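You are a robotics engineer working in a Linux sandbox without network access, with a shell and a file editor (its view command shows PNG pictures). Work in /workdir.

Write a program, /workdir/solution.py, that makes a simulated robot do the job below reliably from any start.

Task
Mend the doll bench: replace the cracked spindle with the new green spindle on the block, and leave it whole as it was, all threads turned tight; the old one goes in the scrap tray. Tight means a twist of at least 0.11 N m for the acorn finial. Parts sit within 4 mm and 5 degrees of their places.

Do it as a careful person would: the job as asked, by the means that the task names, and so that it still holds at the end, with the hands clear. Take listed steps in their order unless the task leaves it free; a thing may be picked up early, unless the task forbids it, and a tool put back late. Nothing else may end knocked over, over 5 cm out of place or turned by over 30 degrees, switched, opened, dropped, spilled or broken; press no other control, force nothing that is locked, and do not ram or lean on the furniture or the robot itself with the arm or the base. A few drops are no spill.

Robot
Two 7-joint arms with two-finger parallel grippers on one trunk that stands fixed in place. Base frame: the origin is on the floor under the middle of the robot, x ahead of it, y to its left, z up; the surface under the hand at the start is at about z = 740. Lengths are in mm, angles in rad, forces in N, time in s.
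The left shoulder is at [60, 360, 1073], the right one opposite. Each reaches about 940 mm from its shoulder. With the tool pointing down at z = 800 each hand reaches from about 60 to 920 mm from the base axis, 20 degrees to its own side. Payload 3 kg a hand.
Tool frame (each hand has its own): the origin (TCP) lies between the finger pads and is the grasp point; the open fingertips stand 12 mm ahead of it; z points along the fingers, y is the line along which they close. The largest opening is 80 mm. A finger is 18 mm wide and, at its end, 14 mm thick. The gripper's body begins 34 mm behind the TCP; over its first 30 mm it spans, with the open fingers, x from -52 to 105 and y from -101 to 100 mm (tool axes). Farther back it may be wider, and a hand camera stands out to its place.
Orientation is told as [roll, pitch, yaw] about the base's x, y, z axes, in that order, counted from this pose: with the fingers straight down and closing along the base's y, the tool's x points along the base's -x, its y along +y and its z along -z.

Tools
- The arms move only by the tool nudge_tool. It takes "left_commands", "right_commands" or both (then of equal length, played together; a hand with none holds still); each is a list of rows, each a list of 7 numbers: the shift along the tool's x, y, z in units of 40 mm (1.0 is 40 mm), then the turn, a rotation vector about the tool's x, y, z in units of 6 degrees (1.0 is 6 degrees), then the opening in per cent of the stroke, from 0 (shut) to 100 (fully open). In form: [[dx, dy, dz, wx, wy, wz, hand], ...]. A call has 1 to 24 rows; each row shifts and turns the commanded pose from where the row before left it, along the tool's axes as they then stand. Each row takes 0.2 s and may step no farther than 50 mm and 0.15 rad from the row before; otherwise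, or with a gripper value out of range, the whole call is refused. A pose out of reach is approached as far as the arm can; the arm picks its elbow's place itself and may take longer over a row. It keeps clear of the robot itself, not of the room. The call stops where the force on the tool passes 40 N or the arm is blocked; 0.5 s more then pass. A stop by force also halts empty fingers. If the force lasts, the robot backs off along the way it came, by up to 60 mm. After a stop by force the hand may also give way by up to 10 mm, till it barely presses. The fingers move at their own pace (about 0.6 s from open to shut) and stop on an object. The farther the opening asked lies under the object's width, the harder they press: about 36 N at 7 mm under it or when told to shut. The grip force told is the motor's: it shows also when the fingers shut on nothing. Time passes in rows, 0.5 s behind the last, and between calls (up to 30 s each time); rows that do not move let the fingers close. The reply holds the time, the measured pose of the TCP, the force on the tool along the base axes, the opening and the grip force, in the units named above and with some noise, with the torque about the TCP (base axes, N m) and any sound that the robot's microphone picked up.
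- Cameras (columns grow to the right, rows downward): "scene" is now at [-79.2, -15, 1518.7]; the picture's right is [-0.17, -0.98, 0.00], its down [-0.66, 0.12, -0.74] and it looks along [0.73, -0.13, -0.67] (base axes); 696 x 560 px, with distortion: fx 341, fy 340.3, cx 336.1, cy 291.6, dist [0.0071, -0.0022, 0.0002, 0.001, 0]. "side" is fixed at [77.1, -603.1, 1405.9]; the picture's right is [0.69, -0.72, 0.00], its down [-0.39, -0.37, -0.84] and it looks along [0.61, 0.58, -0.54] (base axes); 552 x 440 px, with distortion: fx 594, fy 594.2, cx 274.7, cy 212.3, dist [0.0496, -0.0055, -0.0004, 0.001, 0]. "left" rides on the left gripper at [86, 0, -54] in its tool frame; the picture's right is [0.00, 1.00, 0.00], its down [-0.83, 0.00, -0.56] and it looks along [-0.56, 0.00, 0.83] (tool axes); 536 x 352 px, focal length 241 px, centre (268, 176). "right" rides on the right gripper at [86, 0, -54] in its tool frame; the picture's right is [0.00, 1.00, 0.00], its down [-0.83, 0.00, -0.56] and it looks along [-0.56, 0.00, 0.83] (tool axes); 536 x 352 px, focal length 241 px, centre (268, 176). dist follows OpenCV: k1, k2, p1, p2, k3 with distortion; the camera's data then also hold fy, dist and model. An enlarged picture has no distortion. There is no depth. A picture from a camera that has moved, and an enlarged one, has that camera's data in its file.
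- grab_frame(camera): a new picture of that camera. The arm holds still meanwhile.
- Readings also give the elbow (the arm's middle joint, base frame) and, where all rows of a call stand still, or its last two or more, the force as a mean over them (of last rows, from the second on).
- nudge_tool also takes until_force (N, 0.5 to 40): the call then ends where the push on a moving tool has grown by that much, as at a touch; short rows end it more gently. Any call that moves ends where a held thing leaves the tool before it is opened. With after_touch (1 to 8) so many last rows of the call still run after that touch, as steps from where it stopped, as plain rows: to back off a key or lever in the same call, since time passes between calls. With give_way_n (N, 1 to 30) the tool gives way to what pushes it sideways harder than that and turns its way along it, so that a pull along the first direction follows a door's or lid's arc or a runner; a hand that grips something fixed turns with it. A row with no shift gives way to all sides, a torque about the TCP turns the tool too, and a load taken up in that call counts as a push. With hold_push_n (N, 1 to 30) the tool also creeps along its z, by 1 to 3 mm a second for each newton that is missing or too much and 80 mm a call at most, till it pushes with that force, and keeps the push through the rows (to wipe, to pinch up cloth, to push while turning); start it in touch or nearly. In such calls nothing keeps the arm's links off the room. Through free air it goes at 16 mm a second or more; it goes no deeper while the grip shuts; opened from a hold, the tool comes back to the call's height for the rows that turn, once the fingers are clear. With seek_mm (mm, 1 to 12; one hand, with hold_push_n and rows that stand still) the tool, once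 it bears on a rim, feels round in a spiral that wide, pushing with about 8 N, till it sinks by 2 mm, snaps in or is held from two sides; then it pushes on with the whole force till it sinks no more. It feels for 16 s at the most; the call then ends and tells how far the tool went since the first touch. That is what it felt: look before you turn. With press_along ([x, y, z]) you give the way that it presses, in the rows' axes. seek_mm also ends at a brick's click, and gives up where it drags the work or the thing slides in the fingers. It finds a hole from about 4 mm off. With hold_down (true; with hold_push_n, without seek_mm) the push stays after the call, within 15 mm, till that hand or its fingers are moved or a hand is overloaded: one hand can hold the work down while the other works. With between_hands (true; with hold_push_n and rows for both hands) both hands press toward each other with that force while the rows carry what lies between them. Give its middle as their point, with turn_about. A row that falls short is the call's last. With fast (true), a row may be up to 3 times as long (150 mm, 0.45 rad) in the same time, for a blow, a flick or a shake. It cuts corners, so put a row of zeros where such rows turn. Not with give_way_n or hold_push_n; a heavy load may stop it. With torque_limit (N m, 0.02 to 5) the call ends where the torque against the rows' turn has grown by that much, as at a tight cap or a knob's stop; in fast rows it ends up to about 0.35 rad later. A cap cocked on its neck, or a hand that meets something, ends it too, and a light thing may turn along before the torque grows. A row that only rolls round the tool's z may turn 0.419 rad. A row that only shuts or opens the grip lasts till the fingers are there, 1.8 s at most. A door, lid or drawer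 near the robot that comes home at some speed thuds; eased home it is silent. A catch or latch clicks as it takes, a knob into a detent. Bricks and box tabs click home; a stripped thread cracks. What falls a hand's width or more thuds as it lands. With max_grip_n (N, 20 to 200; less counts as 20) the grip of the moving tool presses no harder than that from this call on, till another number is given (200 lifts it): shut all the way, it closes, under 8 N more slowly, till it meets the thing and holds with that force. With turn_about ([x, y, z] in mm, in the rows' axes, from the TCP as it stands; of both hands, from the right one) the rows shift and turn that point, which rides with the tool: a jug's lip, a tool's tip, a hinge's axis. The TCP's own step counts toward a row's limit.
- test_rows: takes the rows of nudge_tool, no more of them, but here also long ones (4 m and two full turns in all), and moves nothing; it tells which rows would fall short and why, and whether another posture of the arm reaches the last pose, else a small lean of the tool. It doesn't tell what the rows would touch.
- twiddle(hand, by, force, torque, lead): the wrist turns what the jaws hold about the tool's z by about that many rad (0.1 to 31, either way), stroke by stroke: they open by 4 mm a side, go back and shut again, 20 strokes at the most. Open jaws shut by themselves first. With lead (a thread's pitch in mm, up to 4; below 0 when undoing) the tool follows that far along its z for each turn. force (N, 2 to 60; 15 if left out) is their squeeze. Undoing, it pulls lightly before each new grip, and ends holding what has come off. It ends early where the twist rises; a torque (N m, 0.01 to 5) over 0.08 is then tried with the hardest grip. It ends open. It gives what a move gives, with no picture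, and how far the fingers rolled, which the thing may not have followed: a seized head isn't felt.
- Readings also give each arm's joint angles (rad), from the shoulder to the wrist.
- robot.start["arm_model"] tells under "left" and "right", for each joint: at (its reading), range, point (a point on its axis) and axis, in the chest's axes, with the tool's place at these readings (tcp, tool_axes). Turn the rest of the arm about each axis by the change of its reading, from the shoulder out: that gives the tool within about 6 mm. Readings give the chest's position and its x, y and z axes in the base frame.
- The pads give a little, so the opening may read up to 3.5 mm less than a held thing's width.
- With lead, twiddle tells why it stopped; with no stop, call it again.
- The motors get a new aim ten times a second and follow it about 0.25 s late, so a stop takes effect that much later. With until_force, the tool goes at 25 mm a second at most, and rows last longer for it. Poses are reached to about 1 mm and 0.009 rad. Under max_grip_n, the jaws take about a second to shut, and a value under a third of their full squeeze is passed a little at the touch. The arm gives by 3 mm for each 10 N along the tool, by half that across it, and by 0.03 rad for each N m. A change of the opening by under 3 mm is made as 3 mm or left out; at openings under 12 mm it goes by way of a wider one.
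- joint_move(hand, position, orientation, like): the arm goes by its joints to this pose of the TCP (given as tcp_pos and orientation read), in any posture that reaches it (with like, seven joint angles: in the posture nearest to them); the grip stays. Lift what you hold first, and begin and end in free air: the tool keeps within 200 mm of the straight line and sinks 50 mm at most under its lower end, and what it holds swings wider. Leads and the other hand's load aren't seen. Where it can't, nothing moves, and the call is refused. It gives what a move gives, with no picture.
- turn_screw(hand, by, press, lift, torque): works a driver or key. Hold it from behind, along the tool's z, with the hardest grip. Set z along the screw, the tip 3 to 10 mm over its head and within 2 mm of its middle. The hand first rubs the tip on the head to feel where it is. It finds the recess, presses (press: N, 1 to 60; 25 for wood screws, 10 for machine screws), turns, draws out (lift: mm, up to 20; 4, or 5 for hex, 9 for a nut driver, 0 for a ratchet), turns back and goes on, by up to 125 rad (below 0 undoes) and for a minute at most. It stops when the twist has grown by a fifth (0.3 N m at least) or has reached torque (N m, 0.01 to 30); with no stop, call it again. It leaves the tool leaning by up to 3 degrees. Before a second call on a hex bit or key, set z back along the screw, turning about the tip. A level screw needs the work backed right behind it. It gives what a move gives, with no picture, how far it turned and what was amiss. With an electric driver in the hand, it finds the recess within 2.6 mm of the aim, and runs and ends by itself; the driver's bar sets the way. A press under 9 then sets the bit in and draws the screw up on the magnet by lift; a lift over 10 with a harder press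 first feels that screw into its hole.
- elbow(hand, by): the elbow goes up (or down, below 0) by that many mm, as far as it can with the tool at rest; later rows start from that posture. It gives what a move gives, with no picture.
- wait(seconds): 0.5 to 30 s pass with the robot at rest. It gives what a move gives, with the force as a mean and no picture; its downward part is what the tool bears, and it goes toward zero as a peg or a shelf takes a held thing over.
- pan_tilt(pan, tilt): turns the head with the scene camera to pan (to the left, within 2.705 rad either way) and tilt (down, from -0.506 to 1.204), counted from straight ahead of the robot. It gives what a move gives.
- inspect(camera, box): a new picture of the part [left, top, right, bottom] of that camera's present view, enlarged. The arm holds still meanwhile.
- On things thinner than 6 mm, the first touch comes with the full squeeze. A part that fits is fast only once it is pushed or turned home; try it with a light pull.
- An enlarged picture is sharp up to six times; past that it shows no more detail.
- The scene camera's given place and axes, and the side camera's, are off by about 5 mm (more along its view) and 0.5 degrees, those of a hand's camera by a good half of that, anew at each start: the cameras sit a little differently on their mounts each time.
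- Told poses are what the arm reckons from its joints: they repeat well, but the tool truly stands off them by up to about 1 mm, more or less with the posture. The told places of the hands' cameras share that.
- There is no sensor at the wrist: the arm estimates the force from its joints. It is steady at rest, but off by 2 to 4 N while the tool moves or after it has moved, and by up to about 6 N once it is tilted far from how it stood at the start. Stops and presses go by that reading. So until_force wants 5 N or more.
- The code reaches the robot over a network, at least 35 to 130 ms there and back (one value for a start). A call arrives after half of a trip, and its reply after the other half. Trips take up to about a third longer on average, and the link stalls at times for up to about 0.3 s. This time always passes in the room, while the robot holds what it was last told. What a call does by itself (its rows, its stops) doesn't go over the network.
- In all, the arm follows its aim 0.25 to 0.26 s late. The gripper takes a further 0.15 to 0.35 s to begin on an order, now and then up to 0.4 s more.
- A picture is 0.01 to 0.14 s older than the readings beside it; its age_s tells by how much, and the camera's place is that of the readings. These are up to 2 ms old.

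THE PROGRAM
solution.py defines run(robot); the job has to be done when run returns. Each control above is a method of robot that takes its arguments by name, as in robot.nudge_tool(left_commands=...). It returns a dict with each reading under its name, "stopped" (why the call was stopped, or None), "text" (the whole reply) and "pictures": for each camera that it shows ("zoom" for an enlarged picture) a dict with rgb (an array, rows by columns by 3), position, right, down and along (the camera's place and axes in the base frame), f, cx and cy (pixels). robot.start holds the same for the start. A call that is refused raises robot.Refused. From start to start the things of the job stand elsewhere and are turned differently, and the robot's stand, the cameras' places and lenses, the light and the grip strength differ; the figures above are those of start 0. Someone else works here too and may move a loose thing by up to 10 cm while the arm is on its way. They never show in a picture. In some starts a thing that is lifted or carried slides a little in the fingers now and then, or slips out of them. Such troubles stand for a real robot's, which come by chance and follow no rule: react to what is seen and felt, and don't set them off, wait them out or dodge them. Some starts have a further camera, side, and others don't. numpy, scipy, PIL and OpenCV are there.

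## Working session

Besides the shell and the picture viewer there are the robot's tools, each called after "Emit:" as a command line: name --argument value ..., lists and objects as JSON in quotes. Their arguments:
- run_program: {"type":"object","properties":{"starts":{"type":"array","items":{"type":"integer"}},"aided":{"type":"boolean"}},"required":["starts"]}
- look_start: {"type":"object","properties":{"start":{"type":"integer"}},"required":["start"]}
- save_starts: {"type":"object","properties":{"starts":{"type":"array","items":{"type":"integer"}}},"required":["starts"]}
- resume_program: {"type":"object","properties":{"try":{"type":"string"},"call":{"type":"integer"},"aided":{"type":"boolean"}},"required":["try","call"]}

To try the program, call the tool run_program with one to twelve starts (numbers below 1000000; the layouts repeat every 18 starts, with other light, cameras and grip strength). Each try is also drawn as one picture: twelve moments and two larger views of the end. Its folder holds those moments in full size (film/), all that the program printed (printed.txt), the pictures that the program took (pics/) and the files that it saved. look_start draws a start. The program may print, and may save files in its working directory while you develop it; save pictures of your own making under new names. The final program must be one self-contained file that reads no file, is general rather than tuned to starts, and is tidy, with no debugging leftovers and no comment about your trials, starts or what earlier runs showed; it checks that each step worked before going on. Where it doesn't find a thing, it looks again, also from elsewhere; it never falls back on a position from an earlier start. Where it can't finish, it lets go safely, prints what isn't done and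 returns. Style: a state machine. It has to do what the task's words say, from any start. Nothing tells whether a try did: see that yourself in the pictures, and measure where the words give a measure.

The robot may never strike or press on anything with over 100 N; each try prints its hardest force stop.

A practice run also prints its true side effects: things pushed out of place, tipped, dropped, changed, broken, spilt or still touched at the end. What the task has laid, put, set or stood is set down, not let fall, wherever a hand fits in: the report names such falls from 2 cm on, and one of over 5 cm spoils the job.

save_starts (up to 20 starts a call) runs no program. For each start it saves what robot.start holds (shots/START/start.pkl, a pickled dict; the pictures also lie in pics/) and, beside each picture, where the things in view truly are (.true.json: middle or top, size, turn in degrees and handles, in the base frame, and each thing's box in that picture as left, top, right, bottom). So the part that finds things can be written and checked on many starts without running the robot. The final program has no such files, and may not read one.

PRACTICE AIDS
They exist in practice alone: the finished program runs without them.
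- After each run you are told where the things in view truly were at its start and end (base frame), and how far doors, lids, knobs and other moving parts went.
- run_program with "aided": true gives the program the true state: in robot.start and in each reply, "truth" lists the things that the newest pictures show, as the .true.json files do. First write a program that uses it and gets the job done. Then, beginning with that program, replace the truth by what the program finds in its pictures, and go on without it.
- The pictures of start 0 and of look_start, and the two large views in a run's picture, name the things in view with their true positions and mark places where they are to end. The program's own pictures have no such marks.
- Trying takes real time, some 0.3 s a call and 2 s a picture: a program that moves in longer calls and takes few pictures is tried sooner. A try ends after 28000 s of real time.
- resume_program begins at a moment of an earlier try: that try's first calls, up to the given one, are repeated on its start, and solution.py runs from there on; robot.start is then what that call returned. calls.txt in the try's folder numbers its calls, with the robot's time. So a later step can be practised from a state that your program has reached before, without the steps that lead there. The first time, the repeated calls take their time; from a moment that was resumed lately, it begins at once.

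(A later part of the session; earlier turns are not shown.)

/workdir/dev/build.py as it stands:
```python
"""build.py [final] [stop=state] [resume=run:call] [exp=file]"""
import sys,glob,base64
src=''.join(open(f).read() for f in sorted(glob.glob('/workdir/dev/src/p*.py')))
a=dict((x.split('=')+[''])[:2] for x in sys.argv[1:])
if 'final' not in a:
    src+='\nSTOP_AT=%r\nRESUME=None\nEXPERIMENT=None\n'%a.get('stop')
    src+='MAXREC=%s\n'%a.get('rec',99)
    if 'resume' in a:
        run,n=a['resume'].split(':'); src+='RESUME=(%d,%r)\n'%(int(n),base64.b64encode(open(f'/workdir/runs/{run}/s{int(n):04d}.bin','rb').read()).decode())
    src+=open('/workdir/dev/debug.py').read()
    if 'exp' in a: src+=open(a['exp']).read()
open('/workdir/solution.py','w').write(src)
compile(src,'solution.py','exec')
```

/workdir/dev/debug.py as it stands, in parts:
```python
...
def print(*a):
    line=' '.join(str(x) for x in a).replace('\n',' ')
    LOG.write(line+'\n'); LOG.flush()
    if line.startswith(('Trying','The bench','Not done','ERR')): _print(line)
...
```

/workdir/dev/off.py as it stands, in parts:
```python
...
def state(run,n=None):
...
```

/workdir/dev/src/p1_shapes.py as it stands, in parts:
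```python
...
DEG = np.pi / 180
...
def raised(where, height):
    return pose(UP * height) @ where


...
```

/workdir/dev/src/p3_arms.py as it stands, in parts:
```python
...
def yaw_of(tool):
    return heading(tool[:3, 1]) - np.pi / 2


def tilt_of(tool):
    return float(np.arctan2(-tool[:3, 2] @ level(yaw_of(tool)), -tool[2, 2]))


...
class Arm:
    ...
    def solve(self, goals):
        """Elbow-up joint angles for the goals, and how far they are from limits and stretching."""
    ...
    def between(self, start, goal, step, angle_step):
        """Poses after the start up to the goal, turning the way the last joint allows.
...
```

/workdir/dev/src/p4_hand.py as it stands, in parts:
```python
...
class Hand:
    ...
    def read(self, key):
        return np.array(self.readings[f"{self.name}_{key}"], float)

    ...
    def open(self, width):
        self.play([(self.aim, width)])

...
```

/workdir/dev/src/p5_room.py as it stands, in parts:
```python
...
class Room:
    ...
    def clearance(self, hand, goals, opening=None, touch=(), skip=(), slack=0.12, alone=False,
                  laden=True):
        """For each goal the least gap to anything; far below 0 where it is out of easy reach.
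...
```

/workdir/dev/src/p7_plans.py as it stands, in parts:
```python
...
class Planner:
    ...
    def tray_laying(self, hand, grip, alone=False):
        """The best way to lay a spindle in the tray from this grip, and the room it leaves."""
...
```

```bash
cd /workdir; cat dev/src/p1_shapes.py dev/src/p3_arms.py; cat dev/debug.py; cat dev/sum.sh dev/lg.sh
```

```text
"""Mend the doll bench: swap its cracked spindle for the new one and build it up again.

One hand, the worker, handles all parts. The other, the holder, presses the seat onto the
table wherever the worker pulls or twists. Things are found by fitting their outlines to
pictures, and moves are checked against a model of the arms and of what is on the table.
Lengths are in mm, angles in rad, forces in N; a pose is a 4 x 4 matrix in the base frame.
"""
import enum
import itertools
from collections import namedtuple

import cv2
import numpy as np
from scipy import ndimage
from scipy.spatial.transform import Rotation

TABLE_Z = 740.0
UP = np.array([0.0, 0.0, 1.0])
DEG = np.pi / 180


# ------------------------------------------------------------------------------ geometry

def pose(place=(0, 0, 0), axes=None):
    result = np.eye(4)
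    result[:3, 3] = place
    if axes is not None:
        result[:3, :3] = axes
    return result


def turn(axis, angle):
    return pose(axes=Rotation.from_euler(axis, angle).as_matrix())


def nudged(twist):
    """The pose that shifts by twist[:3] and turns by the rotation vector twist[3:]."""
    return pose(twist[:3], Rotation.from_rotvec(twist[3:]).as_matrix())


def apply(where, points):
    return np.asarray(points, float) @ where[:3, :3].T + where[:3, 3]


def heading(vector):
    return float(np.arctan2(vector[1], vector[0]))


def level(angle):
    return np.array([np.cos(angle), np.sin(angle), 0.0])


def wrapped(angle):
    return (angle + np.pi) % (2 * np.pi) - np.pi


def gap(a, b):
    """How far apart two poses are, and the angle between them."""
    between = np.linalg.inv(a) @ b
    return np.linalg.norm(between[:3, 3]), Rotation.from_matrix(between[:3, :3]).magnitude()


def raised(where, height):
    return pose(UP * height) @ where


def at_height(where, z):
    return raised(where, z - where[2, 3])


def footing(where):
    """The level pose on the table under this one."""
    return pose((*where[:2, 3], TABLE_Z)) @ turn("z", heading(where[:3, 1]) - np.pi / 2)


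def rest_of(where):
    """The pose as seen from its footing."""
    return np.linalg.inv(footing(where)) @ where


def stands(where):
    return where[2, 2] > 0.9


# -------------------------------------------------------------------------------- shapes
# A shape is a list of convex solids. Its origin is the middle of its foot, z points up and
# x runs along it. The bench's origin is under the middle of its back; its seat is at -y.

GREEN, YELLOW, GREY, PALE, PLAIN, HIDDEN = range(1, 7)
Solid = namedtuple("Solid", "corners colour")


def block(xs, ys, zs, colour):
    return Solid(np.array(list(itertools.product(xs, ys, zs)), float), colour)


def lathe(profile, colour, x=0.0, y=0.0):
    """A turned piece from its (height, radius) pairs."""
    ring = np.array([level(a) for a in np.arange(16) * np.pi / 8]) * 1.01
    return Solid(np.vstack([ring * radius + (x, y, z) for z, radius in profile]), colour)


def placed(shape, where):
    return [Solid(apply(where, solid.corners), solid.colour) for solid in shape]


SEAT_Z = 75.0
POST_XS = (-88.0, 88.0)
SPINDLE_XS = (-51.0, -17.0, 17.0, 51.0)
SPINDLE_Z, RAIL_Z, CREST_Z, ACORN_Z = 63.0, 161.0, 173.0, 191.0
TENON_TOP, STUD_TOP = 189.0, 201.0      # of the posts
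SPINDLE_LENGTH = 108.0
SPINDLE_GRIP_Z = 76.0                   # the palm is just clear of the spindle's tip
THREAD_TURNS = 6.0
THREAD_PITCH = 1.0

SEAT_TOP = block((-102, 102), (-77, 12), (SEAT_Z, SEAT_Z), GREEN)
FRAME = [block((-105, 105), (-80, 15), (57, SEAT_Z), GREEN)]
for post_x in POST_XS:
    FRAME += [lathe([(SEAT_Z, 6.8), (96, 8), (101.5, 6.3)], GREEN, post_x),
              lathe([(101.5, 6.3), (108.5, 8), (RAIL_Z - 0.1, 7.1)], GREEN, post_x),
              lathe([(RAIL_Z, 4), (CREST_Z - 0.1, 4)], PLAIN, post_x),
              lathe([(CREST_Z, 4), (TENON_TOP, 4)], PLAIN, post_x),
              lathe([(TENON_TOP, 3), (200, 3), (STUD_TOP, 2)], PLAIN, post_x)]
    FRAME += [lathe([(0, 9), (57, 11)], HIDDEN, post_x, y) for y in (0, -66)]

SPINDLE = [lathe([(0, 4.2), (11.9, 4.4)], PLAIN),
           lathe([(12, 6.2), (29, 6.7), (36, 5.4)], GREEN),
           lathe([(36, 5.4), (40.5, 6.4), (45, 5.4)], GREEN),
           lathe([(45, 5.4), (63, 5.8), (97, 4.6)], GREEN),
           lathe([(97, 3.2), (103, 3.2), (SPINDLE_LENGTH, 0.8)], PLAIN)]
RAIL = [block((-103, 103), (-11, 11), (0, 12), GREEN)]
CREST = [block((-103, 103), (-9, 9), (0, 18), YELLOW),
         Solid(np.array([(66 * np.cos(a), y, 18 + 22 * np.sin(a))
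                         for a in np.linspace(0, np.pi, 17) for y in (-7.2, 7.2)]), YELLOW)]
ACORN = [lathe([(0, 8.3), (4, 11.3), (14.5, 12), (21.5, 9.5), (27, 4.3), (30.6, 2)], GREEN)]
TRAY = [Solid(np.array([(x * (72 + 8 * np.cos(a)), y * (47 + 8 * np.sin(a)), z)
                        for x, y, z in itertools.product((-1, 1), (-1, 1), (0, 32))
                        for a in (0, np.pi / 4, np.pi / 2)]), GREY)]
TRAY_SIZE = np.array([80, 55])      # half its length and width
TRAY_FLOOR = 4.0
STAND_Z = 24.0
STAND = [block((-27, 83), (-30, 30), (0, STAND_Z), PALE)]   # its origin is under the new spindle
IN_STAND = pose((0, 0, 12))

UPRIGHT = np.eye(4)     # the ways a part rests; the foot of one that lies points along x
LYING = pose((SPINDLE_LENGTH / 2, 0, 7.6)) @ turn("y", -91.8 * DEG)
ACORN_LYING = pose((14.4, 0, 16.2)) @ turn("y", -110 * DEG)


def bounds(shape):
    """The low and high corners of a box round each solid."""
    return np.array([[solid.corners.min(0), solid.corners.max(0)] for solid in shape])


def skin(shape):
    """Points spread along the edges of those boxes."""
    points = []
    for low, high in bounds(shape):
        counts = np.ceil((high - low) / 15).astype(int) + 1
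        cells = np.indices(counts).reshape(3, -1).T
        on_edge = ((cells == 0) | (cells == counts - 1)).sum(1) >= 2
        points.append(low + (high - low) * cells[on_edge] / (counts - 1))
    points = np.vstack(points)
    return points[np.unique(np.rint(points / 9), axis=0, return_index=True)[1]]


def finger_solids(width):
    """The two fingers at this opening, in the tool frame and a little too large."""
    sections = [(13, 10, -0.5, 15.5), (-7, 10.5, -0.5, 17), (-40, 13, 5, 32)]
    return [Solid(np.array([(sx * x, side * (width / 2 + y), z) for z, x, *ys in pair
                            for y in ys for sx in (-1, 1)], float), HIDDEN)
            for side in (-1, 1) for pair in (sections[:2], sections[1:])]


# ---------------------------------------------------------------------------------- arms

HAND_BALLS = np.array(      # x, y, z and radius, in the tool frame
    [(0, y, z, 23) for y in np.linspace(-81, 81, 7) for z in (-55, -90)]
    + [(-35, 0, -64, 23), (88, 0, -65, 22), (58, 0, -85, 15), (35, 0, -100, 15),
       (0, 0, -135, 52), (0, 0, -165, 70), (0, 0, -215, 52), (0, 0, -265, 52)], float)


def tool_pose(place, yaw, tilt=0.0):
    """Fingers down; at yaw 0 the camera looks along x. A tilt lifts the camera's side."""
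    return pose(place) @ turn("z", yaw) @ turn("y", np.pi + tilt)


def yaw_of(tool):
    return heading(tool[:3, 1]) - np.pi / 2


def tilt_of(tool):
    return float(np.arctan2(-tool[:3, 2] @ level(yaw_of(tool)), -tool[2, 2]))


def finger_balls(width):
    finger = [(x, y, 10, 3) for x in (-7, 7) for y in (2, 12)]
    finger += [(0, 7, 2, 9), (0, 10, -10, 11), (0, 15, -24, 13)]
    return np.array([(x, side * (width / 2 + y), z, radius) for side in (-1, 1)
                     for x, y, z, radius in finger])


class Arm:
    """One arm's kinematics, and balls that stand for its body."""

    def __init__(self, model, chest):
        self.at, self.limits = np.array(model["at"]), np.array(model["range"])
        self.points = apply(chest, model["point"])
        self.axes = np.array(model["axis"]) @ chest[:3, :3].T
        self.axes /= np.linalg.norm(self.axes, axis=1, keepdims=True)
        self.tool = chest @ pose(model["tcp"], np.array(model["tool_axes"]).T)
        self.shoulder = self.points[0]
        self.sign = np.sign(self.axes[0, 2])

    def middle_yaw(self, place):
        """The yaw of a hand over this place whose last joint is in the middle of its range."""
        return heading(place - self.shoulder) - self.sign * self.limits[6].mean()

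    def unwound_yaw(self, tool):
        middle = self.middle_yaw(tool[:3, 3])
        return middle + wrapped(yaw_of(tool) - middle)

    def chain(self, joints):
        """For each row of joint angles: the joints' points and axes, and the tool's pose."""
        moved = np.tile(np.eye(4), (len(joints), 1, 1))
        points, axes = np.zeros((2, len(joints), 7, 3))
        for i, (point, axis) in enumerate(zip(self.points, self.axes)):
            points[:, i] = moved[:, :3, :3] @ point + moved[:, :3, 3]
            axes[:, i] = moved[:, :3, :3] @ axis
            step = np.tile(np.eye(4), (len(joints), 1, 1))
            step[:, :3, :3] = Rotation.from_rotvec(np.outer(joints[:, i] - self.at[i], axis)).as_matrix()
            step[:, :3, 3] = point - step[:, :3, :3] @ point
            moved = moved @ step
        return points, axes, moved @ self.tool

    def solve(self, goals):
        """Elbow-up joint angles for the goals, and how far they are from limits and stretching."""
        joints = np.tile([0, 0.3, 0, 1.8, 0, 0.8, 0], (len(goals), 1))
        joints[:, 0] = [self.sign * heading(goal[:3, 3] - self.shoulder) for goal in goals]
        joints[:, 6] = [joints[i, 0] - self.sign * yaw_of(goal) for i, goal in enumerate(goals)]
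        for _ in range(14):
            points, axes, tools = self.chain(joints)
            turning = Rotation.from_matrix(goals[:, :3, :3] @ tools[:, :3, :3].transpose(0, 2, 1))
            error = np.hstack([(goals - tools)[:, :3, 3] / 400, turning.as_rotvec()])
            rates = np.concatenate([np.cross(axes, tools[:, None, :3, 3] - points) / 400, axes], 2)
            rates[:, 2] = 0
            step = np.linalg.solve(rates @ rates.transpose(0, 2, 1) + 1e-3 * np.eye(7),
                                   rates @ error[..., None])[..., 0]
            joints += step * np.minimum(1, 0.5 / (abs(step).max(1, keepdims=True) + 1e-9))
        middle = self.limits[6].mean()
        joints[:, 6] = middle + wrapped(joints[:, 6] - middle)
        slack = np.minimum(joints - self.limits[:, 0], self.limits[:, 1] - joints)
        elbow_bend = joints[:, 3] - 0.6
        wrist_bend = joints[:, 5] - np.where(abs(joints[:, 4]) > 0.3, 0.15, -0.17)
        slack = np.column_stack([slack, elbow_bend, wrist_bend]).min(1)
        return joints, np.where(np.linalg.norm(error, axis=1) < 0.005, slack, -1.0)

    def balls(self, joints, tools, extra):
        """Middles and radii of the forearm's and hand's balls, and of extra ones on the tool."""
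        points, axes, _ = self.chain(joints)
        elbow, wrist, across = points[:, 3], points[:, 5], axes[:, 5]
        forearm = [(0, 0, 58), (0, 78, 58), (0, -78, 58), (0.25, 70, 50), (0.25, -70, 50),
                   (0.5, 0, 80), (0.75, 0, 75), (1, 0, 90)]
        middles = [wrist + share * (elbow - wrist) + aside * across for share, aside, _ in forearm]
        hand = np.vstack([HAND_BALLS, extra])
        on_tool = hand[:, :3] @ tools[:, :3, :3].transpose(0, 2, 1) + tools[:, None, :3, 3]
        return (np.concatenate([np.stack(middles, 1), on_tool], 1),
                np.concatenate([[radius for *_, radius in forearm], hand[:, 3]]))

    def between(self, start, goal, step, angle_step):
        """Poses after the start up to the goal, turning the way the last joint allows.

        A hand that tilts far turns while it is upright, so its wrist is never stretched.
        """
        first, last = (np.array([self.unwound_yaw(end), tilt_of(end)]) for end in (start, goal))
        via = first
        if abs(last[1] - first[1]) > 28 * DEG:
            upright, tilted = sorted((first, last), key=lambda end: abs(end[1]))
            middle = self.middle_yaw((start + goal)[:3, 3] / 2)
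            via = (np.clip(tilted[0], middle - 2.5, middle + 2.5), upright[1])
        turned = np.cumsum([0, *np.linalg.norm(np.diff([first, via, last], axis=0), axis=1) + 1e-9])
        count = int(max(np.linalg.norm((goal - start)[:3, 3]) / step, turned[2] / angle_step)) + 1
        return [tool_pose(start[:3, 3] + share * (goal - start)[:3, 3],
                          *(np.interp(share * turned[2], turned, angles)
                            for angles in zip(first, via, last)))
                for share in np.arange(1, count) / count] + [goal]


# ---- development wrapper
import pickle, time, traceback, base64, zlib
LOG=open('log.txt','w')
_print=print
def print(*a):
    line=' '.join(str(x) for x in a).replace('\n',' ')
    LOG.write(line+'\n'); LOG.flush()
    if line.startswith(('Trying','The bench','Not done','ERR')): _print(line)
np.set_printoptions(suppress=True,precision=2,linewidth=200)
DBG={'n':0,'truth':{}, 'pics':0}
def truth_bench():
    th=DBG.get('last') or []
    s=[t for t in th if t['name']=='doll bench seat']
    if not s: return None
    s=s[0]; T=pose(s['centre'])@turn('z',s['yaw']*DEG)@pose((0,32.5,-101))
    A=[(0,-32.5)];B=[s['centre'][:2]]
    for t in th:
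        if 'centre' not in t or t is s: continue
        l=apply(np.linalg.inv(T),t['centre'])
        if abs(l[1])<3 and 110<l[2]<216 and t['tilt']<2:
            xs=np.array([-88,-51,-17,0,17,51,88]); x=xs[np.argmin(abs(xs-l[0]))]
            if abs(x-l[0])<2.5 and ('spindle' not in t['name'] or 'rail' in t['name'] or abs(l[2]-117)<2): A.append((x,0));B.append(t['centre'][:2])
    A=np.array(A,float);B=np.array(B,float); a=A-A.mean(0); b=B-B.mean(0)
    num=(a[:,0]*b[:,1]-a[:,1]*b[:,0]).sum()+57.3**2*np.sin(s['yaw']*DEG); den=(a*b).sum()+57.3**2*np.cos(s['yaw']*DEG)
    R=turn('z',np.arctan2(num,den))
    return pose((*(B.mean(0)-R[:2,:2]@A.mean(0)),740))@R
def short(t): return f"{t['name'][:12]} {[int(x) for x in t['centre']]} {t['yaw']:.0f}/{t['tilt']}".replace(', ',',')
_call=Hand.call
def call(self,control,/,**k):
    r=_call(self,control,**k); DBG['n']+=1
    if r.get('truth') and control in('grab_frame','inspect'): DBG['last']=r['truth']
    if control not in('grab_frame','inspect'):
        L=self.readings;h=self.name
        extra=[l[:260] for l in r['text'].split('\n') if not l.startswith(('left_','right_','chest','head','time_s','right joints','left joints','stopped','stops so far'))]
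        rows=k.get(h+'_commands',[])
        print(f"  {DBG['n']} {control[:5]} {h[0]} t{L['time_s']:.0f} n{len(rows)} {L[h+'_tcp_pos']} e{np.round((self.pose-self.aim)[:3,3],1).tolist()} y{yaw_of(self.pose)/DEG:.1f} t{tilt_of(self.pose)/DEG:.1f} F{L[h+'_wrist_force']} Tz{L[h+'_wrist_torque'][2]} w{L[h+'_gripper_width']} g{L[h+'_finger_force']} q{np.round(L[h+'_joint angles'],2).tolist()} {r['stopped'] or ''} {extra or ''}".replace(', ',','))
    return r
Hand.call=call
_view=Scene.view_of
def view_of(self,camera,picture,hand):
    v=_view(self,camera,picture,hand); DBG['pics']+=1
    rec=dict(picture=dict(picture,rgb=cv2.imencode('.png',picture['rgb'])[1]),hand=hand and hand.name,truth=DBG.get('last'),error=v.camera.error.copy(),
        fingers=hand and (hand.width,hand.pose),balls=[b for o in self.hands if o is not hand for b in zip(*o.balls_now())],
        loads=[(h.load and self.things.index(h.load),h.grip,None,h.pose) for h in self.hands],
        things=[(t.name,t.pose,getattr(t,'base',None) and self.things.index(t.base),getattr(t,'rest',None)) for t in self.things])
    pickle.dump(rec,open(f"v{DBG['n']:04d}.pkl",'wb'))
    print(f"  {DBG['n']} view {hand and hand.name}")
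    for t in self.things:
        if t.pose is None or not DBG.get('last') or not self.map: continue
        h=next((h for h in self.hands if h.load is t),None)
        P=h.pose@h.grip if h else t.pose
        c=apply(P,(0,-32.5,101) if t is self.bench else (28,0,12) if t is self.stand else (t.boxes[:,0].min(0)+t.boxes[:,1].max(0))/2)
        key={'bench':'seat','tray':'scrap tray','block':'block','rail':'rail','crest board':'crest','finial':'acorn','cracked spindle':'cracked'}.get(t.name)
        if t is self.new: key='green spindle'
        if key is None: continue
        ts=[x for x in DBG['last'] if 'centre' in x and key in x['name']]
        if len(ts)<{'acorn':2,'green spindle':4}.get(key,1): continue
        x=min(ts,key=lambda x:np.linalg.norm(c-x['centre'])); d=np.linalg.norm(c-x['centre'])
        if d>7 and DBG.get(('odd',id(t)))!=x['centre']: DBG['odd',id(t)]=x['centre']; print(f"    ODD {t.name} held={bool(h)} believed {c.round()} truth {short(x)}")
    return v
Scene.view_of=view_of
_fit=fit
def fit(shape,start,views,play,others=(),reach=12,calibrate=()):
    r=_fit(shape,start,views,play,others,reach,calibrate); DBG['fit']=r; return r
_track=Scene.track
def track(self,thing,views,*a,**k):
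    before=thing.pose; ok=_track(self,thing,views,*a,**k); r=DBG['fit']
    d=np.linalg.inv(before)@thing.pose
    msg=f"    track {thing.name} ok={ok} s{r.support:.2f} n{r.count} at {thing.pose[:3,3]} moved {d[:3,3]} {heading(d[:3,0])/DEG:.2f}"
    if thing is self.bench:
        T=truth_bench()
        if T is not None: e=np.linalg.inv(T)@thing.pose; msg+=f" ERR {e[:2,3]} {heading(e[:3,0])/DEG:.2f}"
    elif DBG.get('last'):
        c=apply(thing.pose,(thing.boxes[:,0].min(0)+thing.boxes[:,1].max(0))/2)
        t=min((t for t in DBG['last'] if 'centre' in t),key=lambda t:np.linalg.norm(c-t['centre']),default=None)
        if t: msg+=f" ERR {c-t['centre']} {short(t)}"
    print(msg); return ok
Scene.track=track
_grip=Scene.check_grip
def check_grip(self,hand,view):
    part=hand.load; g=hand.grip; _grip(self,hand,view); r=DBG['fit']; d=np.linalg.inv(hand.pose)@r.pose
    msg=f"    grip {part.name} {view.camera.name} s{r.support:.2f} n{r.count} shift {d[:3,3]} pitch {d[0,2]/DEG:.1f} foot {(d@g-g)[:3,3]} used={g is not hand.grip}"
    if DBG.get('last'):
        c=apply(hand.pose@hand.grip,(part.boxes[:,0].min(0)+part.boxes[:,1].max(0))/2)
        t=min((t for t in DBG['last'] if 'centre' in t),key=lambda t:np.linalg.norm(c-t['centre']),default=None)
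        if t: msg+=f" ERR {hand.pose[:3,:3].T@(c-t['centre'])} tilt {t['tilt']}"
    print(msg)
Scene.check_grip=check_grip
_misfit=misfit
def misfit(part,rest,wanted):
    x=_misfit(part,rest,wanted)
    print(f"    misfit {part.name} {x:.1f} "+('' if rest is None else f"{(rest-wanted)[:3,3]} {rest[2,0]/DEG:.1f}")); return x
_search=Scene.search
def search(self,thing,*a,**k):
    ok=_search(self,thing,*a,**k); print(f"    search {thing.name} ok={ok} s{DBG.get('found')} {thing.pose[:3,3] if ok else ''}"); return ok
Scene.search=search
_sf=Scene.search_fallen
def search_fallen(self,thing,*a,**k):
    DBG['all']=[]; t0=time.process_time(); ok=_sf(self,thing,*a,**k); print(f"    fallen {thing.name} ok={ok} {DBG['all']} {thing.pose[:3,3]} up {thing.pose[:3,2]} cpu {time.process_time()-t0:.1f}"); return ok
Scene.search_fallen=search_fallen
_ss=Scene.search_seat
def search_seat(self,thing,*a,**k):
    ok=_ss(self,thing,*a,**k); print(f"    fallen-seat {thing.name} ok={ok} {thing.pose[:3,3]} up {thing.pose[:3,2]}"); return ok
Scene.search_seat=search_seat
_find=find
def find(*a,**k):
    r=_find(*a,**k); DBG['found']=round(max([x.support for x in r]+[0]),2); DBG.setdefault('all',[]).append(int(100*DBG['found'])); return r
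def dump(job):
    r=job.hands[0].robot; v=job.views; job.views=[]; rd=job.hands[0].readings
    for h in job.hands: h.robot=None; h.readings=None
    fl=job.failures; job.failures=None
    def plain(o):
        if isinstance(o,(Job,Hand,Arm,Camera,Thing,Room,TableMap,Planner)):
            if id(o) in memo: return ('ref',memo[id(o)])
            memo[id(o)]=len(memo); n=memo[id(o)]
            return ('obj',n,type(o).__name__,{k:plain(x) for k,x in o.__dict__.items() if k not in('distances','shape','boxes','skin')})
        if isinstance(o,State): return ('state',o.name)
        if isinstance(o,list): return ('list',[plain(x) for x in o])
        return ('val',o)
    memo={}
    data=plain(job)
    for h in job.hands: h.robot=r; h.readings=rd
    job.views=v; job.failures=fl
    return zlib.compress(pickle.dumps(data))
def load(blob,robot):
    memo={}
    def build(d):
        if d[0]=='ref': return memo[d[1]]
        if d[0]=='state': return State[{'CHECK':'LEAVE'}.get(d[1],d[1])]
        if d[0]=='list': return [build(x) for x in d[1]]
        if d[0]=='val': return d[1]
        o=object.__new__(globals()[d[2]]); memo[d[1]]=o
        for k,x in d[3].items(): setattr(o,k,build(x))
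        if isinstance(o,Thing):
            o.shape={'bench':FRAME,'tray':TRAY,'block':STAND,'rail':RAIL,'crest board':CREST,'finial':ACORN}.get(o.name,SPINDLE); o.boxes,o.skin=bounds(o.shape),skin(o.shape)
        if isinstance(o,TableMap):
            o.walls=o.spots[:,1].min()-5,o.spots[:,1].max()+5
            o.distances=(ndimage.distance_transform_edt(np.arange(o.SHAPE[2])*o.CELL>=o.heights[...,None])-0.5)*o.CELL
        return o
    job=build(pickle.loads(zlib.decompress(blob)))
    rd=dict(robot.start) if robot else {}
    for h in job.hands: h.robot=robot; h.readings=rd
    job.failures=(Setback,robot.Refused) if robot else (Setback,)
    job.__dict__.setdefault('tight',[]); job.__dict__.setdefault('lost',None); job.__dict__.setdefault('stray',None); job.__dict__.setdefault('fitted',None); job.__dict__.setdefault('interrupted',None)
    for t in job.scene.things: t.__dict__.setdefault('base',None); t.__dict__.setdefault('rest',None)
    for t in job.scene.spindles+[job.scene.new]: t.grip_z,t.width=SPINDLE_GRIP_Z,10.8
    for t in job.scene.things:
        t.__dict__.pop('opening',None)
    return job
def wrap(name):
    f=getattr(Job,name)
    def g(self):
        print(f"== {name} after call {DBG['n']} t={self.worker.readings['time_s']} cpu={time.process_time():.0f}")
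        open(f"s{DBG['n']:04d}.bin",'wb').write(dump(self))
        DBG[name]=DBG.get(name,0)+1
        if name==STOP_AT or DBG.get('recover',0)>MAXREC: raise KeyboardInterrupt
        return f(self)
    setattr(Job,name,g)
for st in State:
    if st is not State.DONE: wrap(st.name.lower())
def run(robot):
    try:
        if RESUME:
            job=load(base64.b64decode(RESUME[1]),robot); DBG['n']=RESUME[0]
            for h in job.hands: h.aim=h.pose; h.__dict__.setdefault('hardest',36.0)
        else: job=Job(robot)
        if EXPERIMENT: EXPERIMENT(job)
        else: job.run()
    except KeyboardInterrupt: pass
    except Exception:
        print('ERR T',' | '.join(l.strip() for l in traceback.format_exc().split('\n') if l.strip(' ~^'))[-450:])
#!/bin/bash
# sum.sh prefix : key lines of each run
for d in /workdir/runs/$1_*; do echo "--- $(basename $d) $(grep '^==' $d/log.txt | tail -1 | sed 's/after call //') grip $(grep -oE ' g[0-9]+' $d/log.txt | tr -d ' g' | sort -n | tail -1) pulls $(awk '/^== /{p=($2=="pull")} p&&/ wait /' $d/log.txt | wc -l) misfits $(grep misfit $d/log.txt | sed -E 's/ +misfit [a-z ]*//; s/ .*//' | tr '\n' ' ')"
awk '/^  [0-9]+ /{n=$1} /ODD|Trying|ERR T|Letting|Not done|ok=False|sound|heard/{print n":"$0}' $d/log.txt | sed -E 's/ +/ /g; s/([0-9]\.[0-9])[0-9]+/\1/g; s/ q\[[^]]*\]//; s/Trying to [^:]*:/!!/; s/ at \[.*//' | cut -c1-${W:-140} | head -${N:-8}; done
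#!/bin/bash
# lg.sh run from to : compact log between call numbers
awk -v a=$2 -v b=$3 '/^  [0-9]+ /{n=$1} n>=a&&n<=b' /workdir/runs/$1/log.txt | sed -E 's/ q\[[^]]*\]//; s/ +/ /g; s/\[ /[/g; s/ nudge//; s/ view (left|right|None)$/ V/; s/ ok=True//; s/ at \[[^]]*\]//' | cut -c1-${W:-170}
```

```bash
cd /workdir; python3 dev/build.py rec=6; tail -3 solution.py | cut -c1-100
```

```text
    except KeyboardInterrupt: pass
    except Exception:
        print('ERR T',' | '.join(l.strip() for l in traceback.format_exc().split('\n') if l.strip(' 
```

Emit:
run_program --starts '[1025,1026,1027,1028]' --aided true

```text
start 1025: the program ran to its end; ended at 838 s after 423 calls; force stops 0; side effects: none; picture: runs/051_start1025/film.png
truly, at the start (base frame, mm): doll bench seat middle [551.0, -179.0, 841.0], turned -61.0 degrees; green spindle middle [555.0, -119.0, 857.0], turned -61.0 degrees; green spindle middle [572.0, -148.0, 857.0], turned -61.0 degrees; green spindle middle [465.0, -377.0, 806.0], turned -117.0 degrees; green spindle middle [604.0, -208.0, 857.0], turned -61.0 degrees; spindle rail middle [580.0, -163.0, 907.0], turned -61.0 degrees; yellow crest board middle [580.0, -163.0, 933.0], turned -61.0 degrees; acorn finial middle [537.0, -86.0, 946.0], turned -61.0 degrees; acorn finial middle [622.0, -240.0, 946.0], turned -61.0 degrees; cracked spindle middle [588.0, -178.0, 857.0], turned -61.0 degrees; doll scrap top [572.0, 51.0, 744.0], turned 128.0 degrees; block middle [452.0, -402.0, 752.0], turned -117.0 degrees; scrap tray middle [572.0, 51.0, 756.0], turned 128.0 degrees
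truly, at the end (base frame, mm): doll bench seat middle [553.0, -179.0, 841.0], turned -61.0 degrees; green spindle middle [557.0, -118.0, 857.0], turned -61.0 degrees; green spindle middle [574.0, -148.0, 857.0], turned -61.0 degrees; green spindle middle [590.0, -178.0, 857.0], turned 19.0 degrees; green spindle middle [606.0, -208.0, 857.0], turned -61.0 degrees; spindle rail middle [582.0, -163.0, 907.0], turned -61.0 degrees; yellow crest board middle [582.0, -163.0, 933.0], turned -61.0 degrees; acorn finial middle [539.0, -86.0, 946.0], turned -10.0 degrees; acorn finial middle [624.0, -240.0, 946.0], turned 40.0 degrees; cracked spindle middle [572.0, 50.0, 750.0], turned -146.0 degrees; doll scrap top [575.0, 48.0, 744.0], turned 128.0 degrees; block middle [453.0, -401.0, 752.0], turned -117.0 degrees; red jar middle [475.0, 470.0, 755.0], turned -90.0 degrees
The bench is mended.

start 1026: the program ran to its end; ended at 488 s after 241 calls; force stops 0; side effects: doll cracked is still touched; picture: runs/051_start1026/film.png
truly, at the start (base frame, mm): doll bench seat middle [657.0, -183.0, 841.0], turned -39.0 degrees; green spindle middle [638.0, -126.0, 857.0], turned -39.0 degrees; green spindle middle [665.0, -147.0, 857.0], turned -39.0 degrees; green spindle middle [636.0, -427.0, 806.0], turned -113.0 degrees; green spindle middle [717.0, -190.0, 857.0], turned -39.0 degrees; spindle rail middle [678.0, -158.0, 907.0], turned -39.0 degrees; yellow crest board middle [678.0, -158.0, 933.0], turned -39.0 degrees; acorn finial middle [610.0, -103.0, 946.0], turned -39.0 degrees; acorn finial middle [746.0, -214.0, 946.0], turned -39.0 degrees; cracked spindle middle [691.0, -169.0, 857.0], turned -39.0 degrees; doll scrap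 top [668.0, 129.0, 744.0], turned -57.0 degrees; block middle [625.0, -452.0, 752.0], turned -113.0 degrees; scrap tray middle [668.0, 129.0, 756.0], turned -57.0 degrees
truly, at the end (base frame, mm): doll bench seat middle [638.0, -183.0, 841.0], turned -180.0 degrees; green spindle middle [689.0, -215.0, 857.0], turned -180.0 degrees; green spindle middle [655.0, -215.0, 857.0], turned -180.0 degrees; green spindle middle [636.0, -427.0, 806.0], turned -113.0 degrees; green spindle middle [587.0, -216.0, 857.0], turned -180.0 degrees; spindle rail middle [760.0, -420.0, 746.0], turned 120.0 degrees; yellow crest board middle [619.0, -580.0, 760.0], turned 150.0 degrees; acorn finial middle [720.0, -501.0, 756.0], turned 126.0 degrees; acorn finial middle [580.0, -360.0, 756.0], turned 135.0 degrees; cracked spindle middle [653.0, 156.0, 881.0], turned 90.0 degrees; doll scrap top [668.0, 129.0, 744.0], turned -57.0 degrees; scrap tray middle [668.0, 129.0, 756.0], turned -57.0 degrees; blue jar middle [675.0, 410.0, 755.0], turned -90.0 degrees; red jar middle [575.0, 420.0, 755.0], turned -90.0 degrees; flask middle [776.0, 407.0, 751.0], turned -82.0 degrees; leaflet middle [915.0, -72.0, 873.0], turned -95.0 degrees
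Trying to lay the cracked spindle in the tray: the right hand has no clear way to [678. 114. 858.].
Trying to lay the cracked spindle in the tray: the right hand has no clear way to [678. 113. 858.].
Trying to lay the cracked spindle in the tray: the right hand has no clear way to [678. 113. 858.].
Trying to lay the cracked spindle in the tray: the right hand has no clear way to [679. 113. 858.].
Trying to lay the cracked spindle in the tray: the right hand has no clear way to [678. 113. 858.].
Trying to lay the cracked spindle in the tray: the right hand has no clear way to [678. 113. 858.].
Trying to lay the cracked spindle in the tray: the right hand has no clear way to [678. 113. 858.].

start 1027: the program ran to its end; ended at 846 s after 440 calls; force stops 0; side effects: none; picture: runs/051_start1027/film.png
truly, at the start (base frame, mm): doll bench seat middle [570.0, -192.0, 841.0], turned -81.0 degrees; green spindle middle [593.0, -137.0, 857.0], turned -81.0 degrees; green spindle middle [599.0, -170.0, 857.0], turned -81.0 degrees; green spindle middle [658.0, -365.0, 806.0], turned -80.0 degrees; green spindle middle [610.0, -238.0, 857.0], turned -81.0 degrees; spindle rail middle [602.0, -187.0, 907.0], turned -81.0 degrees; yellow crest board middle [602.0, -187.0, 933.0], turned -81.0 degrees; acorn finial middle [588.0, -100.0, 946.0], turned -81.0 degrees; acorn finial middle [616.0, -274.0, 946.0], turned -81.0 degrees; cracked spindle middle [604.0, -204.0, 857.0], turned -81.0 degrees; doll scrap top [738.0, -115.0, 744.0], turned -91.0 degrees; block middle [662.0, -393.0, 752.0], turned -80.0 degrees
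truly, at the end (base frame, mm): doll bench seat middle [572.0, -191.0, 841.0], turned -81.0 degrees; green spindle middle [596.0, -136.0, 857.0], turned -81.0 degrees; green spindle middle [601.0, -169.0, 857.0], turned -81.0 degrees; green spindle middle [606.0, -203.0, 857.0], turned -41.0 degrees; green spindle middle [612.0, -236.0, 857.0], turned -81.0 degrees; spindle rail middle [604.0, -186.0, 907.0], turned -81.0 degrees; yellow crest board middle [604.0, -186.0, 933.0], turned -81.0 degrees; acorn finial middle [590.0, -99.0, 946.0], turned -11.0 degrees; acorn finial middle [617.0, -273.0, 946.0], turned 51.0 degrees; cracked spindle middle [738.0, -117.0, 750.0], turned 177.0 degrees; doll scrap top [737.0, -120.0, 744.0], turned -91.0 degrees; red jar middle [525.0, 470.0, 755.0], turned -90.0 degrees
The bench is mended.

start 1028: the program ran to its end; ended at 844 s after 422 calls; force stops 0; side effects: none; picture: runs/051_start1028/film.png
truly, at the start (base frame, mm): doll bench seat middle [665.0, -176.0, 841.0], turned -53.0 degrees; green spindle middle [660.0, -116.0, 857.0], turned -53.0 degrees; green spindle middle [681.0, -143.0, 857.0], turned -53.0 degrees; green spindle middle [609.0, -466.0, 806.0], turned -54.0 degrees; green spindle middle [722.0, -197.0, 857.0], turned -53.0 degrees; spindle rail middle [691.0, -156.0, 907.0], turned -53.0 degrees; yellow crest board middle [691.0, -156.0, 933.0], turned -53.0 degrees; acorn finial middle [638.0, -86.0, 946.0], turned -53.0 degrees; acorn finial middle [744.0, -226.0, 946.0], turned -53.0 degrees; cracked spindle middle [701.0, -170.0, 857.0], turned -53.0 degrees; doll scrap top [657.0, 92.0, 744.0], turned -79.0 degrees; scrap tray middle [657.0, 92.0, 756.0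], turned -79.0 degrees; block middle [625.0, -489.0, 752.0], turned -54.0 degrees
truly, at the end (base frame, mm): doll bench seat middle [666.0, -176.0, 841.0], turned -53.0 degrees; green spindle middle [661.0, -116.0, 857.0], turned -53.0 degrees; green spindle middle [682.0, -143.0, 857.0], turned -53.0 degrees; green spindle middle [702.0, -170.0, 857.0], turned 127.0 degrees; green spindle middle [723.0, -197.0, 857.0], turned -53.0 degrees; spindle rail middle [692.0, -157.0, 907.0], turned -53.0 degrees; yellow crest board middle [692.0, -157.0, 933.0], turned -53.0 degrees; acorn finial middle [639.0, -87.0, 946.0], turned 21.0 degrees; acorn finial middle [745.0, -227.0, 946.0], turned -121.0 degrees; cracked spindle middle [658.0, 93.0, 750.0], turned 8.0 degrees; doll scrap top [657.0, 99.0, 744.0], turned -79.0 degrees; red jar middle [475.0, 370.0, 755.0], turned -90.0 degrees; kit box left front ear middle [426.0, 524.0, 741.0], turned to -0.0 degrees (shut 90.0, open 0.0)
truly, parts that move: kit box left front ear turns from 90 (shut) to 0 (open) degrees: -0 at the start, -0 to -0 on the way, -0 at the end; kit box inner wall turns from 90 (shut) to 0 (open) degrees: -0 at the start, -0 to -0 on the way, -0 at the end
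The bench is mended.
```

```bash
cd /workdir; N=6 dev/sum.sh 051; grep -n '^==' runs/051_start1026/log.txt | head -14; cat dev/off.py
```

```text
--- 051_start1025 == leave 421 t=833.2 cpu=21 grip 34 pulls 1 misfits 0.6 0.3 0.2 0.8 0.4 0.4 0.1 0.2 0.3 0.5 
--- 051_start1026 == recover 241 t=488.2 cpu=20 grip 42 pulls 1 misfits 
177:!! the right hand has no clear way to [678. 114. 858.].
188:!! the right hand has no clear way to [678. 113. 858.].
198:!! the right hand has no clear way to [678. 113. 858.].
209:!! the right hand has no clear way to [679. 113. 858.].
221:!! the right hand has no clear way to [678. 113. 858.].
231:!! the right hand has no clear way to [678. 113. 858.].
--- 051_start1027 == leave 439 t=842.4 cpu=22 grip 23 pulls 1 misfits 0.7 0.2 0.3 0.5 0.3 0.3 0.0 0.2 0.2 0.3 
--- 051_start1028 == leave 420 t=838.5 cpu=21 grip 35 pulls 1 misfits 0.5 0.2 0.3 0.3 0.3 0.4 0.1 0.2 0.3 0.1 
1:== survey after call 0 t=0.0 cpu=0
11:== study after call 5 t=3.5 cpu=5
25:== turn_bench after call 14 t=25.6 cpu=6
39:== take_apart after call 25 t=47.6 cpu=7
96:== take_apart after call 76 t=182.1 cpu=9
142:== take_apart after call 117 t=293.1 cpu=11
159:== take_apart after call 130 t=315.8 cpu=12
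177:== take_apart after call 144 t=339.3 cpu=13
178:== pull after call 144 t=339.3 cpu=13
202:== scrap after call 164 t=370.5 cpu=13
219:== recover after call 177 t=390.5 cpu=14
235:== scrap after call 185 t=400.4 cpu=14
242:== recover after call 188 t=406.9 cpu=15
257:== scrap after call 195 t=415.6 cpu=15
exec(open('/workdir/dev/vt.py').read())
import builtins
_dbg=open('/workdir/dev/debug.py').read()
import zlib,base64
exec(_dbg[_dbg.index('def load(blob'):_dbg.index('def wrap(name')])
import re
def state(run,n=None):
    fs=sorted(glob.glob(f'/workdir/runs/{run}/s*.bin')); f=fs[-1] if n is None else f'/workdir/runs/{run}/s{n:04d}.bin'
    job=load(open(f,'rb').read(),None); n=int(f[-8:-4])
    rd=job.hands[0].readings
    for h in job.hands:
        ls=[l for l in open(f'/workdir/runs/{run}/log.txt') if re.match(r'  \d+ \w+ '+h.name[0]+' t',l) and int(l.split()[0])<=n]
        q=json.loads(re.search(r' q(\[.*?\])',ls[-1]).group(1))
        rd[h.name+'_joint angles']=q; rd[h.name+'_gripper_width']=float(re.search(r' w([\d.]+)',ls[-1]).group(1)); rd[h.name+'_tcp_pos']=h.aim[:3,3]
        rd[h.name+'_orientation']=Rotation.from_matrix(h.aim[:3,:3]*(-1,1,-1)).as_euler('xyz')
    return job
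def first(s): return os.path.basename(glob.glob(f'/workdir/runs/01[678]_start{s}')[0])
def plan_image(job,extra=(),k=0.45):
    m=job.scene.map; x0,x1,y0,y1=330,1130,-700,500
    im=np.zeros((int((x1-x0)*k),int((y1-y0)*k),3),np.uint8)
    X,Y=np.meshgrid(x1-np.arange(im.shape[0])/k,y1-np.arange(im.shape[1])/k,indexing='ij')
    i=np.clip(np.rint((X-250)/10).astype(int),0,99); j=np.clip(np.rint((Y+850)/10).astype(int),0,169)
    im[:]=np.where(m.top[i,j][...,None],(150,190,220),(60,60,60)); im[...,0]+=(m.heights[i,j]/280*190).astype(np.uint8)*(~m.top[i,j])
    def px(p): return np.rint(np.column_stack([(y1-p[:,1])*k,(x1-p[:,0])*k])).astype(np.int32)
    col={GREEN:(0,150,0),YELLOW:(0,230,230),GREY:(120,110,110),PALE:(200,230,250),PLAIN:(0,0,0),HIDDEN:(0,0,0)}
    for s in sorted(job.scene.solids(),key=lambda s:s.corners[:,2].max()): cv2.fillConvexPoly(im,cv2.convexHull(px(s.corners)),col[s.colour])
    for sol,c in extra:
        for s in sol: cv2.polylines(im,[cv2.convexHull(px(s.corners))],True,c,1)
    return im
def rec_view(run,n,job):
    r=pickle.load(open(f'/workdir/runs/{run}/v{n:04d}.pkl','rb')); p=dict(r['picture']); p['rgb']=cv2.imdecode(p['rgb'],1)
    cam=object.__new__(Camera); cam.error=r['error']; sc=job.scene
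    v=View(cam,p,placed(finger_solids(r['fingers'][0]),r['fingers'][1]) if r['fingers'] else [],r['balls'])
    for t,(name,ps,base,rest) in zip(sc.things,r['things']): t.pose=ps; t.riders=[]
    for t,(name,ps,base,rest) in zip(sc.things,r['things']):
        if isinstance(t,Part):
            t.base=None if base is None else sc.things[base]; t.rest=rest
            if t.base: t.base.riders.append(t)
    for h,(l,g,b,ps) in zip(job.hands,r['loads']):
        h.load=None if l is None else sc.things[l]; h.grip=g; h.bias=b; h.aim=ps
        h.readings[h.name+'_tcp_pos']=ps[:3,3]; h.readings[h.name+'_orientation']=Rotation.from_matrix(ps[:3,:3]*(-1,1,-1)).as_euler('xyz')
    return v,p['rgb'],r
```

```bash
cd /workdir; W=170 dev/lg.sh 051_start1026 164 178; cat > /tmp/t.py <<'E'
exec(open('/workdir/dev/off.py').read())
job=state('051_start1026',177); sc=job.scene; h=job.worker
laying,room=job.plan.tray_laying(h,h.grip); print('room',room, yaw_of(laying.arc[0])/DEG, tilt_of(laying.arc[0])/DEG, tilt_of(laying.arc[-1])/DEG)
print('aim',h.aim[:3,3],yaw_of(h.aim)/DEG,tilt_of(h.aim)/DEG)
for z in (0,20,45,60,90):
    g=raised(laying.arc[0],z); print(z,sc.clearance(h,[g],slack=0.03),sc.clearance(h,[g],slack=0.03,laden=False),h.arm.solve(g[None])[1])
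goal=raised(laying.arc[0],45); path=[h.aim]+h.arm.between(h.aim,goal,15,.15); print(sc.clearance(h,path,slack=0.03))
E
python3 /tmp/t.py
```

```text
 164 V
 grip cracked spindle right s0.89 n113 shift [0. 0.09 1.22] pitch -2.2 foot [-2.91 0.09 1.17] used=False ERR [-0.63 0.82 -1.09] tilt 3
 track bench s0.92 n143 moved [0.29 0. 0. ] -0.07 ERR [0.34 -1.15] -0.24
== scrap after call 164 t=370.5 cpu=13
 165 l t372 n4 [637.9,-187.2,829.3] e[-2.5,2.1,-15.8] y-90.1 t-64.4 F[2.9,-1.7,2.3] Tz-0.08 w24.0 g0.1 
 166 l t373 n3 [640.4,-189.9,844.0] e[0.0,-0.6,-1.1] y-90.0 t-64.8 F[1.7,-0.9,-1.9] Tz-0.09 w24.0 g0.1 
 167 l t375 n5 [637.9,-114.7,844.2] e[0.4,-0.4,-0.8] y-89.7 t-63.8 F[1.4,-0.7,-0.2] Tz-0.01 w24.0 g0.1 
 168 l t377 n5 [637.4,-74.9,943.6] e[-0.0,-0.6,-1.4] y-89.7 t-63.8 F[2.6,-1.9,0.5] Tz-0.14 w24.0 g0.1 
 169 l t378 n2 [637.2,-74.3,945.4] e[-0.2,-0.0,0.4] y-90.1 t-63.9 F[2.4,-1.5,-0.1] Tz-0.06 w24.0 g0.2 
 170 l t379 n5 [590.4,26.7,992.6] e[0.4,0.1,0.6] y-89.9 t-33.1 F[0.4,-1.9,0.2] Tz0.05 w24.0 g0.0 
 171 l t381 n5 [543.1,127.3,1039.9] e[0.6,-0.1,0.9] y-89.8 t-2.6 F[1.7,-0.9,-1.8] Tz0.04 w24.0 g0.1 
 172 l t383 n5 [495.0,228.1,1086.5] e[0.0,-0.2,0.5] y-62.0 t-0.1 F[0.5,-0.6,-1.4] Tz-0.12 w24.0 g0.1 
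 173 l t384 n5 [447.8,329.2,1133.7] e[0.3,0.1,0.7] y-30.7 t-0.1 F[-0.3,-0.8,-0.6] Tz-0.11 w24.0 g0.0 
 174 l t386 n5 [400.1,430.0,1180.3] e[0.1,0.0,0.3] y-0.3 t0.0 F[0.7,-2.3,-0.6] Tz-0.16 w24.0 g0.1 
 175 r t389 n13 [658.2,148.2,902.0] e[0.6,-0.8,-1.1] y-57.6 t26.8 F[-1.5,-1.8,-0.1] Tz-0.13 w10.6 g41.8 
 176 r t390 n2 [658.3,149.1,902.9] e[0.7,0.1,-0.2] y-57.5 t27.1 F[-1.4,-1.4,-1.5] Tz-0.06 w10.6 g41.7 
 177 V
 grip cracked spindle right s0.95 n115 shift [0. 0.34 1.83] pitch -1.9 foot [-2.58 0.34 1.79] used=False ERR [1.05 0.3 -0.94] tilt 26
 track tray s1.00 n222 moved [1.54 -1.7 0. ] 0.78 ERR [-0.46 1.16 0. ] scrap tray [668,129,756] -57/0
Trying to lay the cracked spindle in the tray: the right hand has no clear way to [678. 114. 858.].
== recover after call 177 t=390.5 cpu=14
 178 r t393 n7 [658.0,149.2,952.7] e[-0.3,0.1,-0.2] y-57.5 t27.1 F[-0.9,-0.6,-1.9] Tz-0.12 w10.6 g42.3 
room 18.0 -236.8810893659617 26.999999999999996 13.999999999999984
aim [657.6  149.04 903.09] -57.65932855411076 27.000000000000004
0 [0.] [26.] [0.22]
20 [0.] [46.] [0.25]
45 [20.39] [71.] [0.27]
60 [35.39] [86.] [0.27]
90 [65.39] [116.] [0.27]
[  65.39   63.34 -197.92 -300.   -300.   -300.   -300.   -300.   -300.   -300.   -300.   -300.   -300.   -300.   -300.   -300.   -300.   -300.   -300.   -300.   -300.
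 -203.01   20.39]
```

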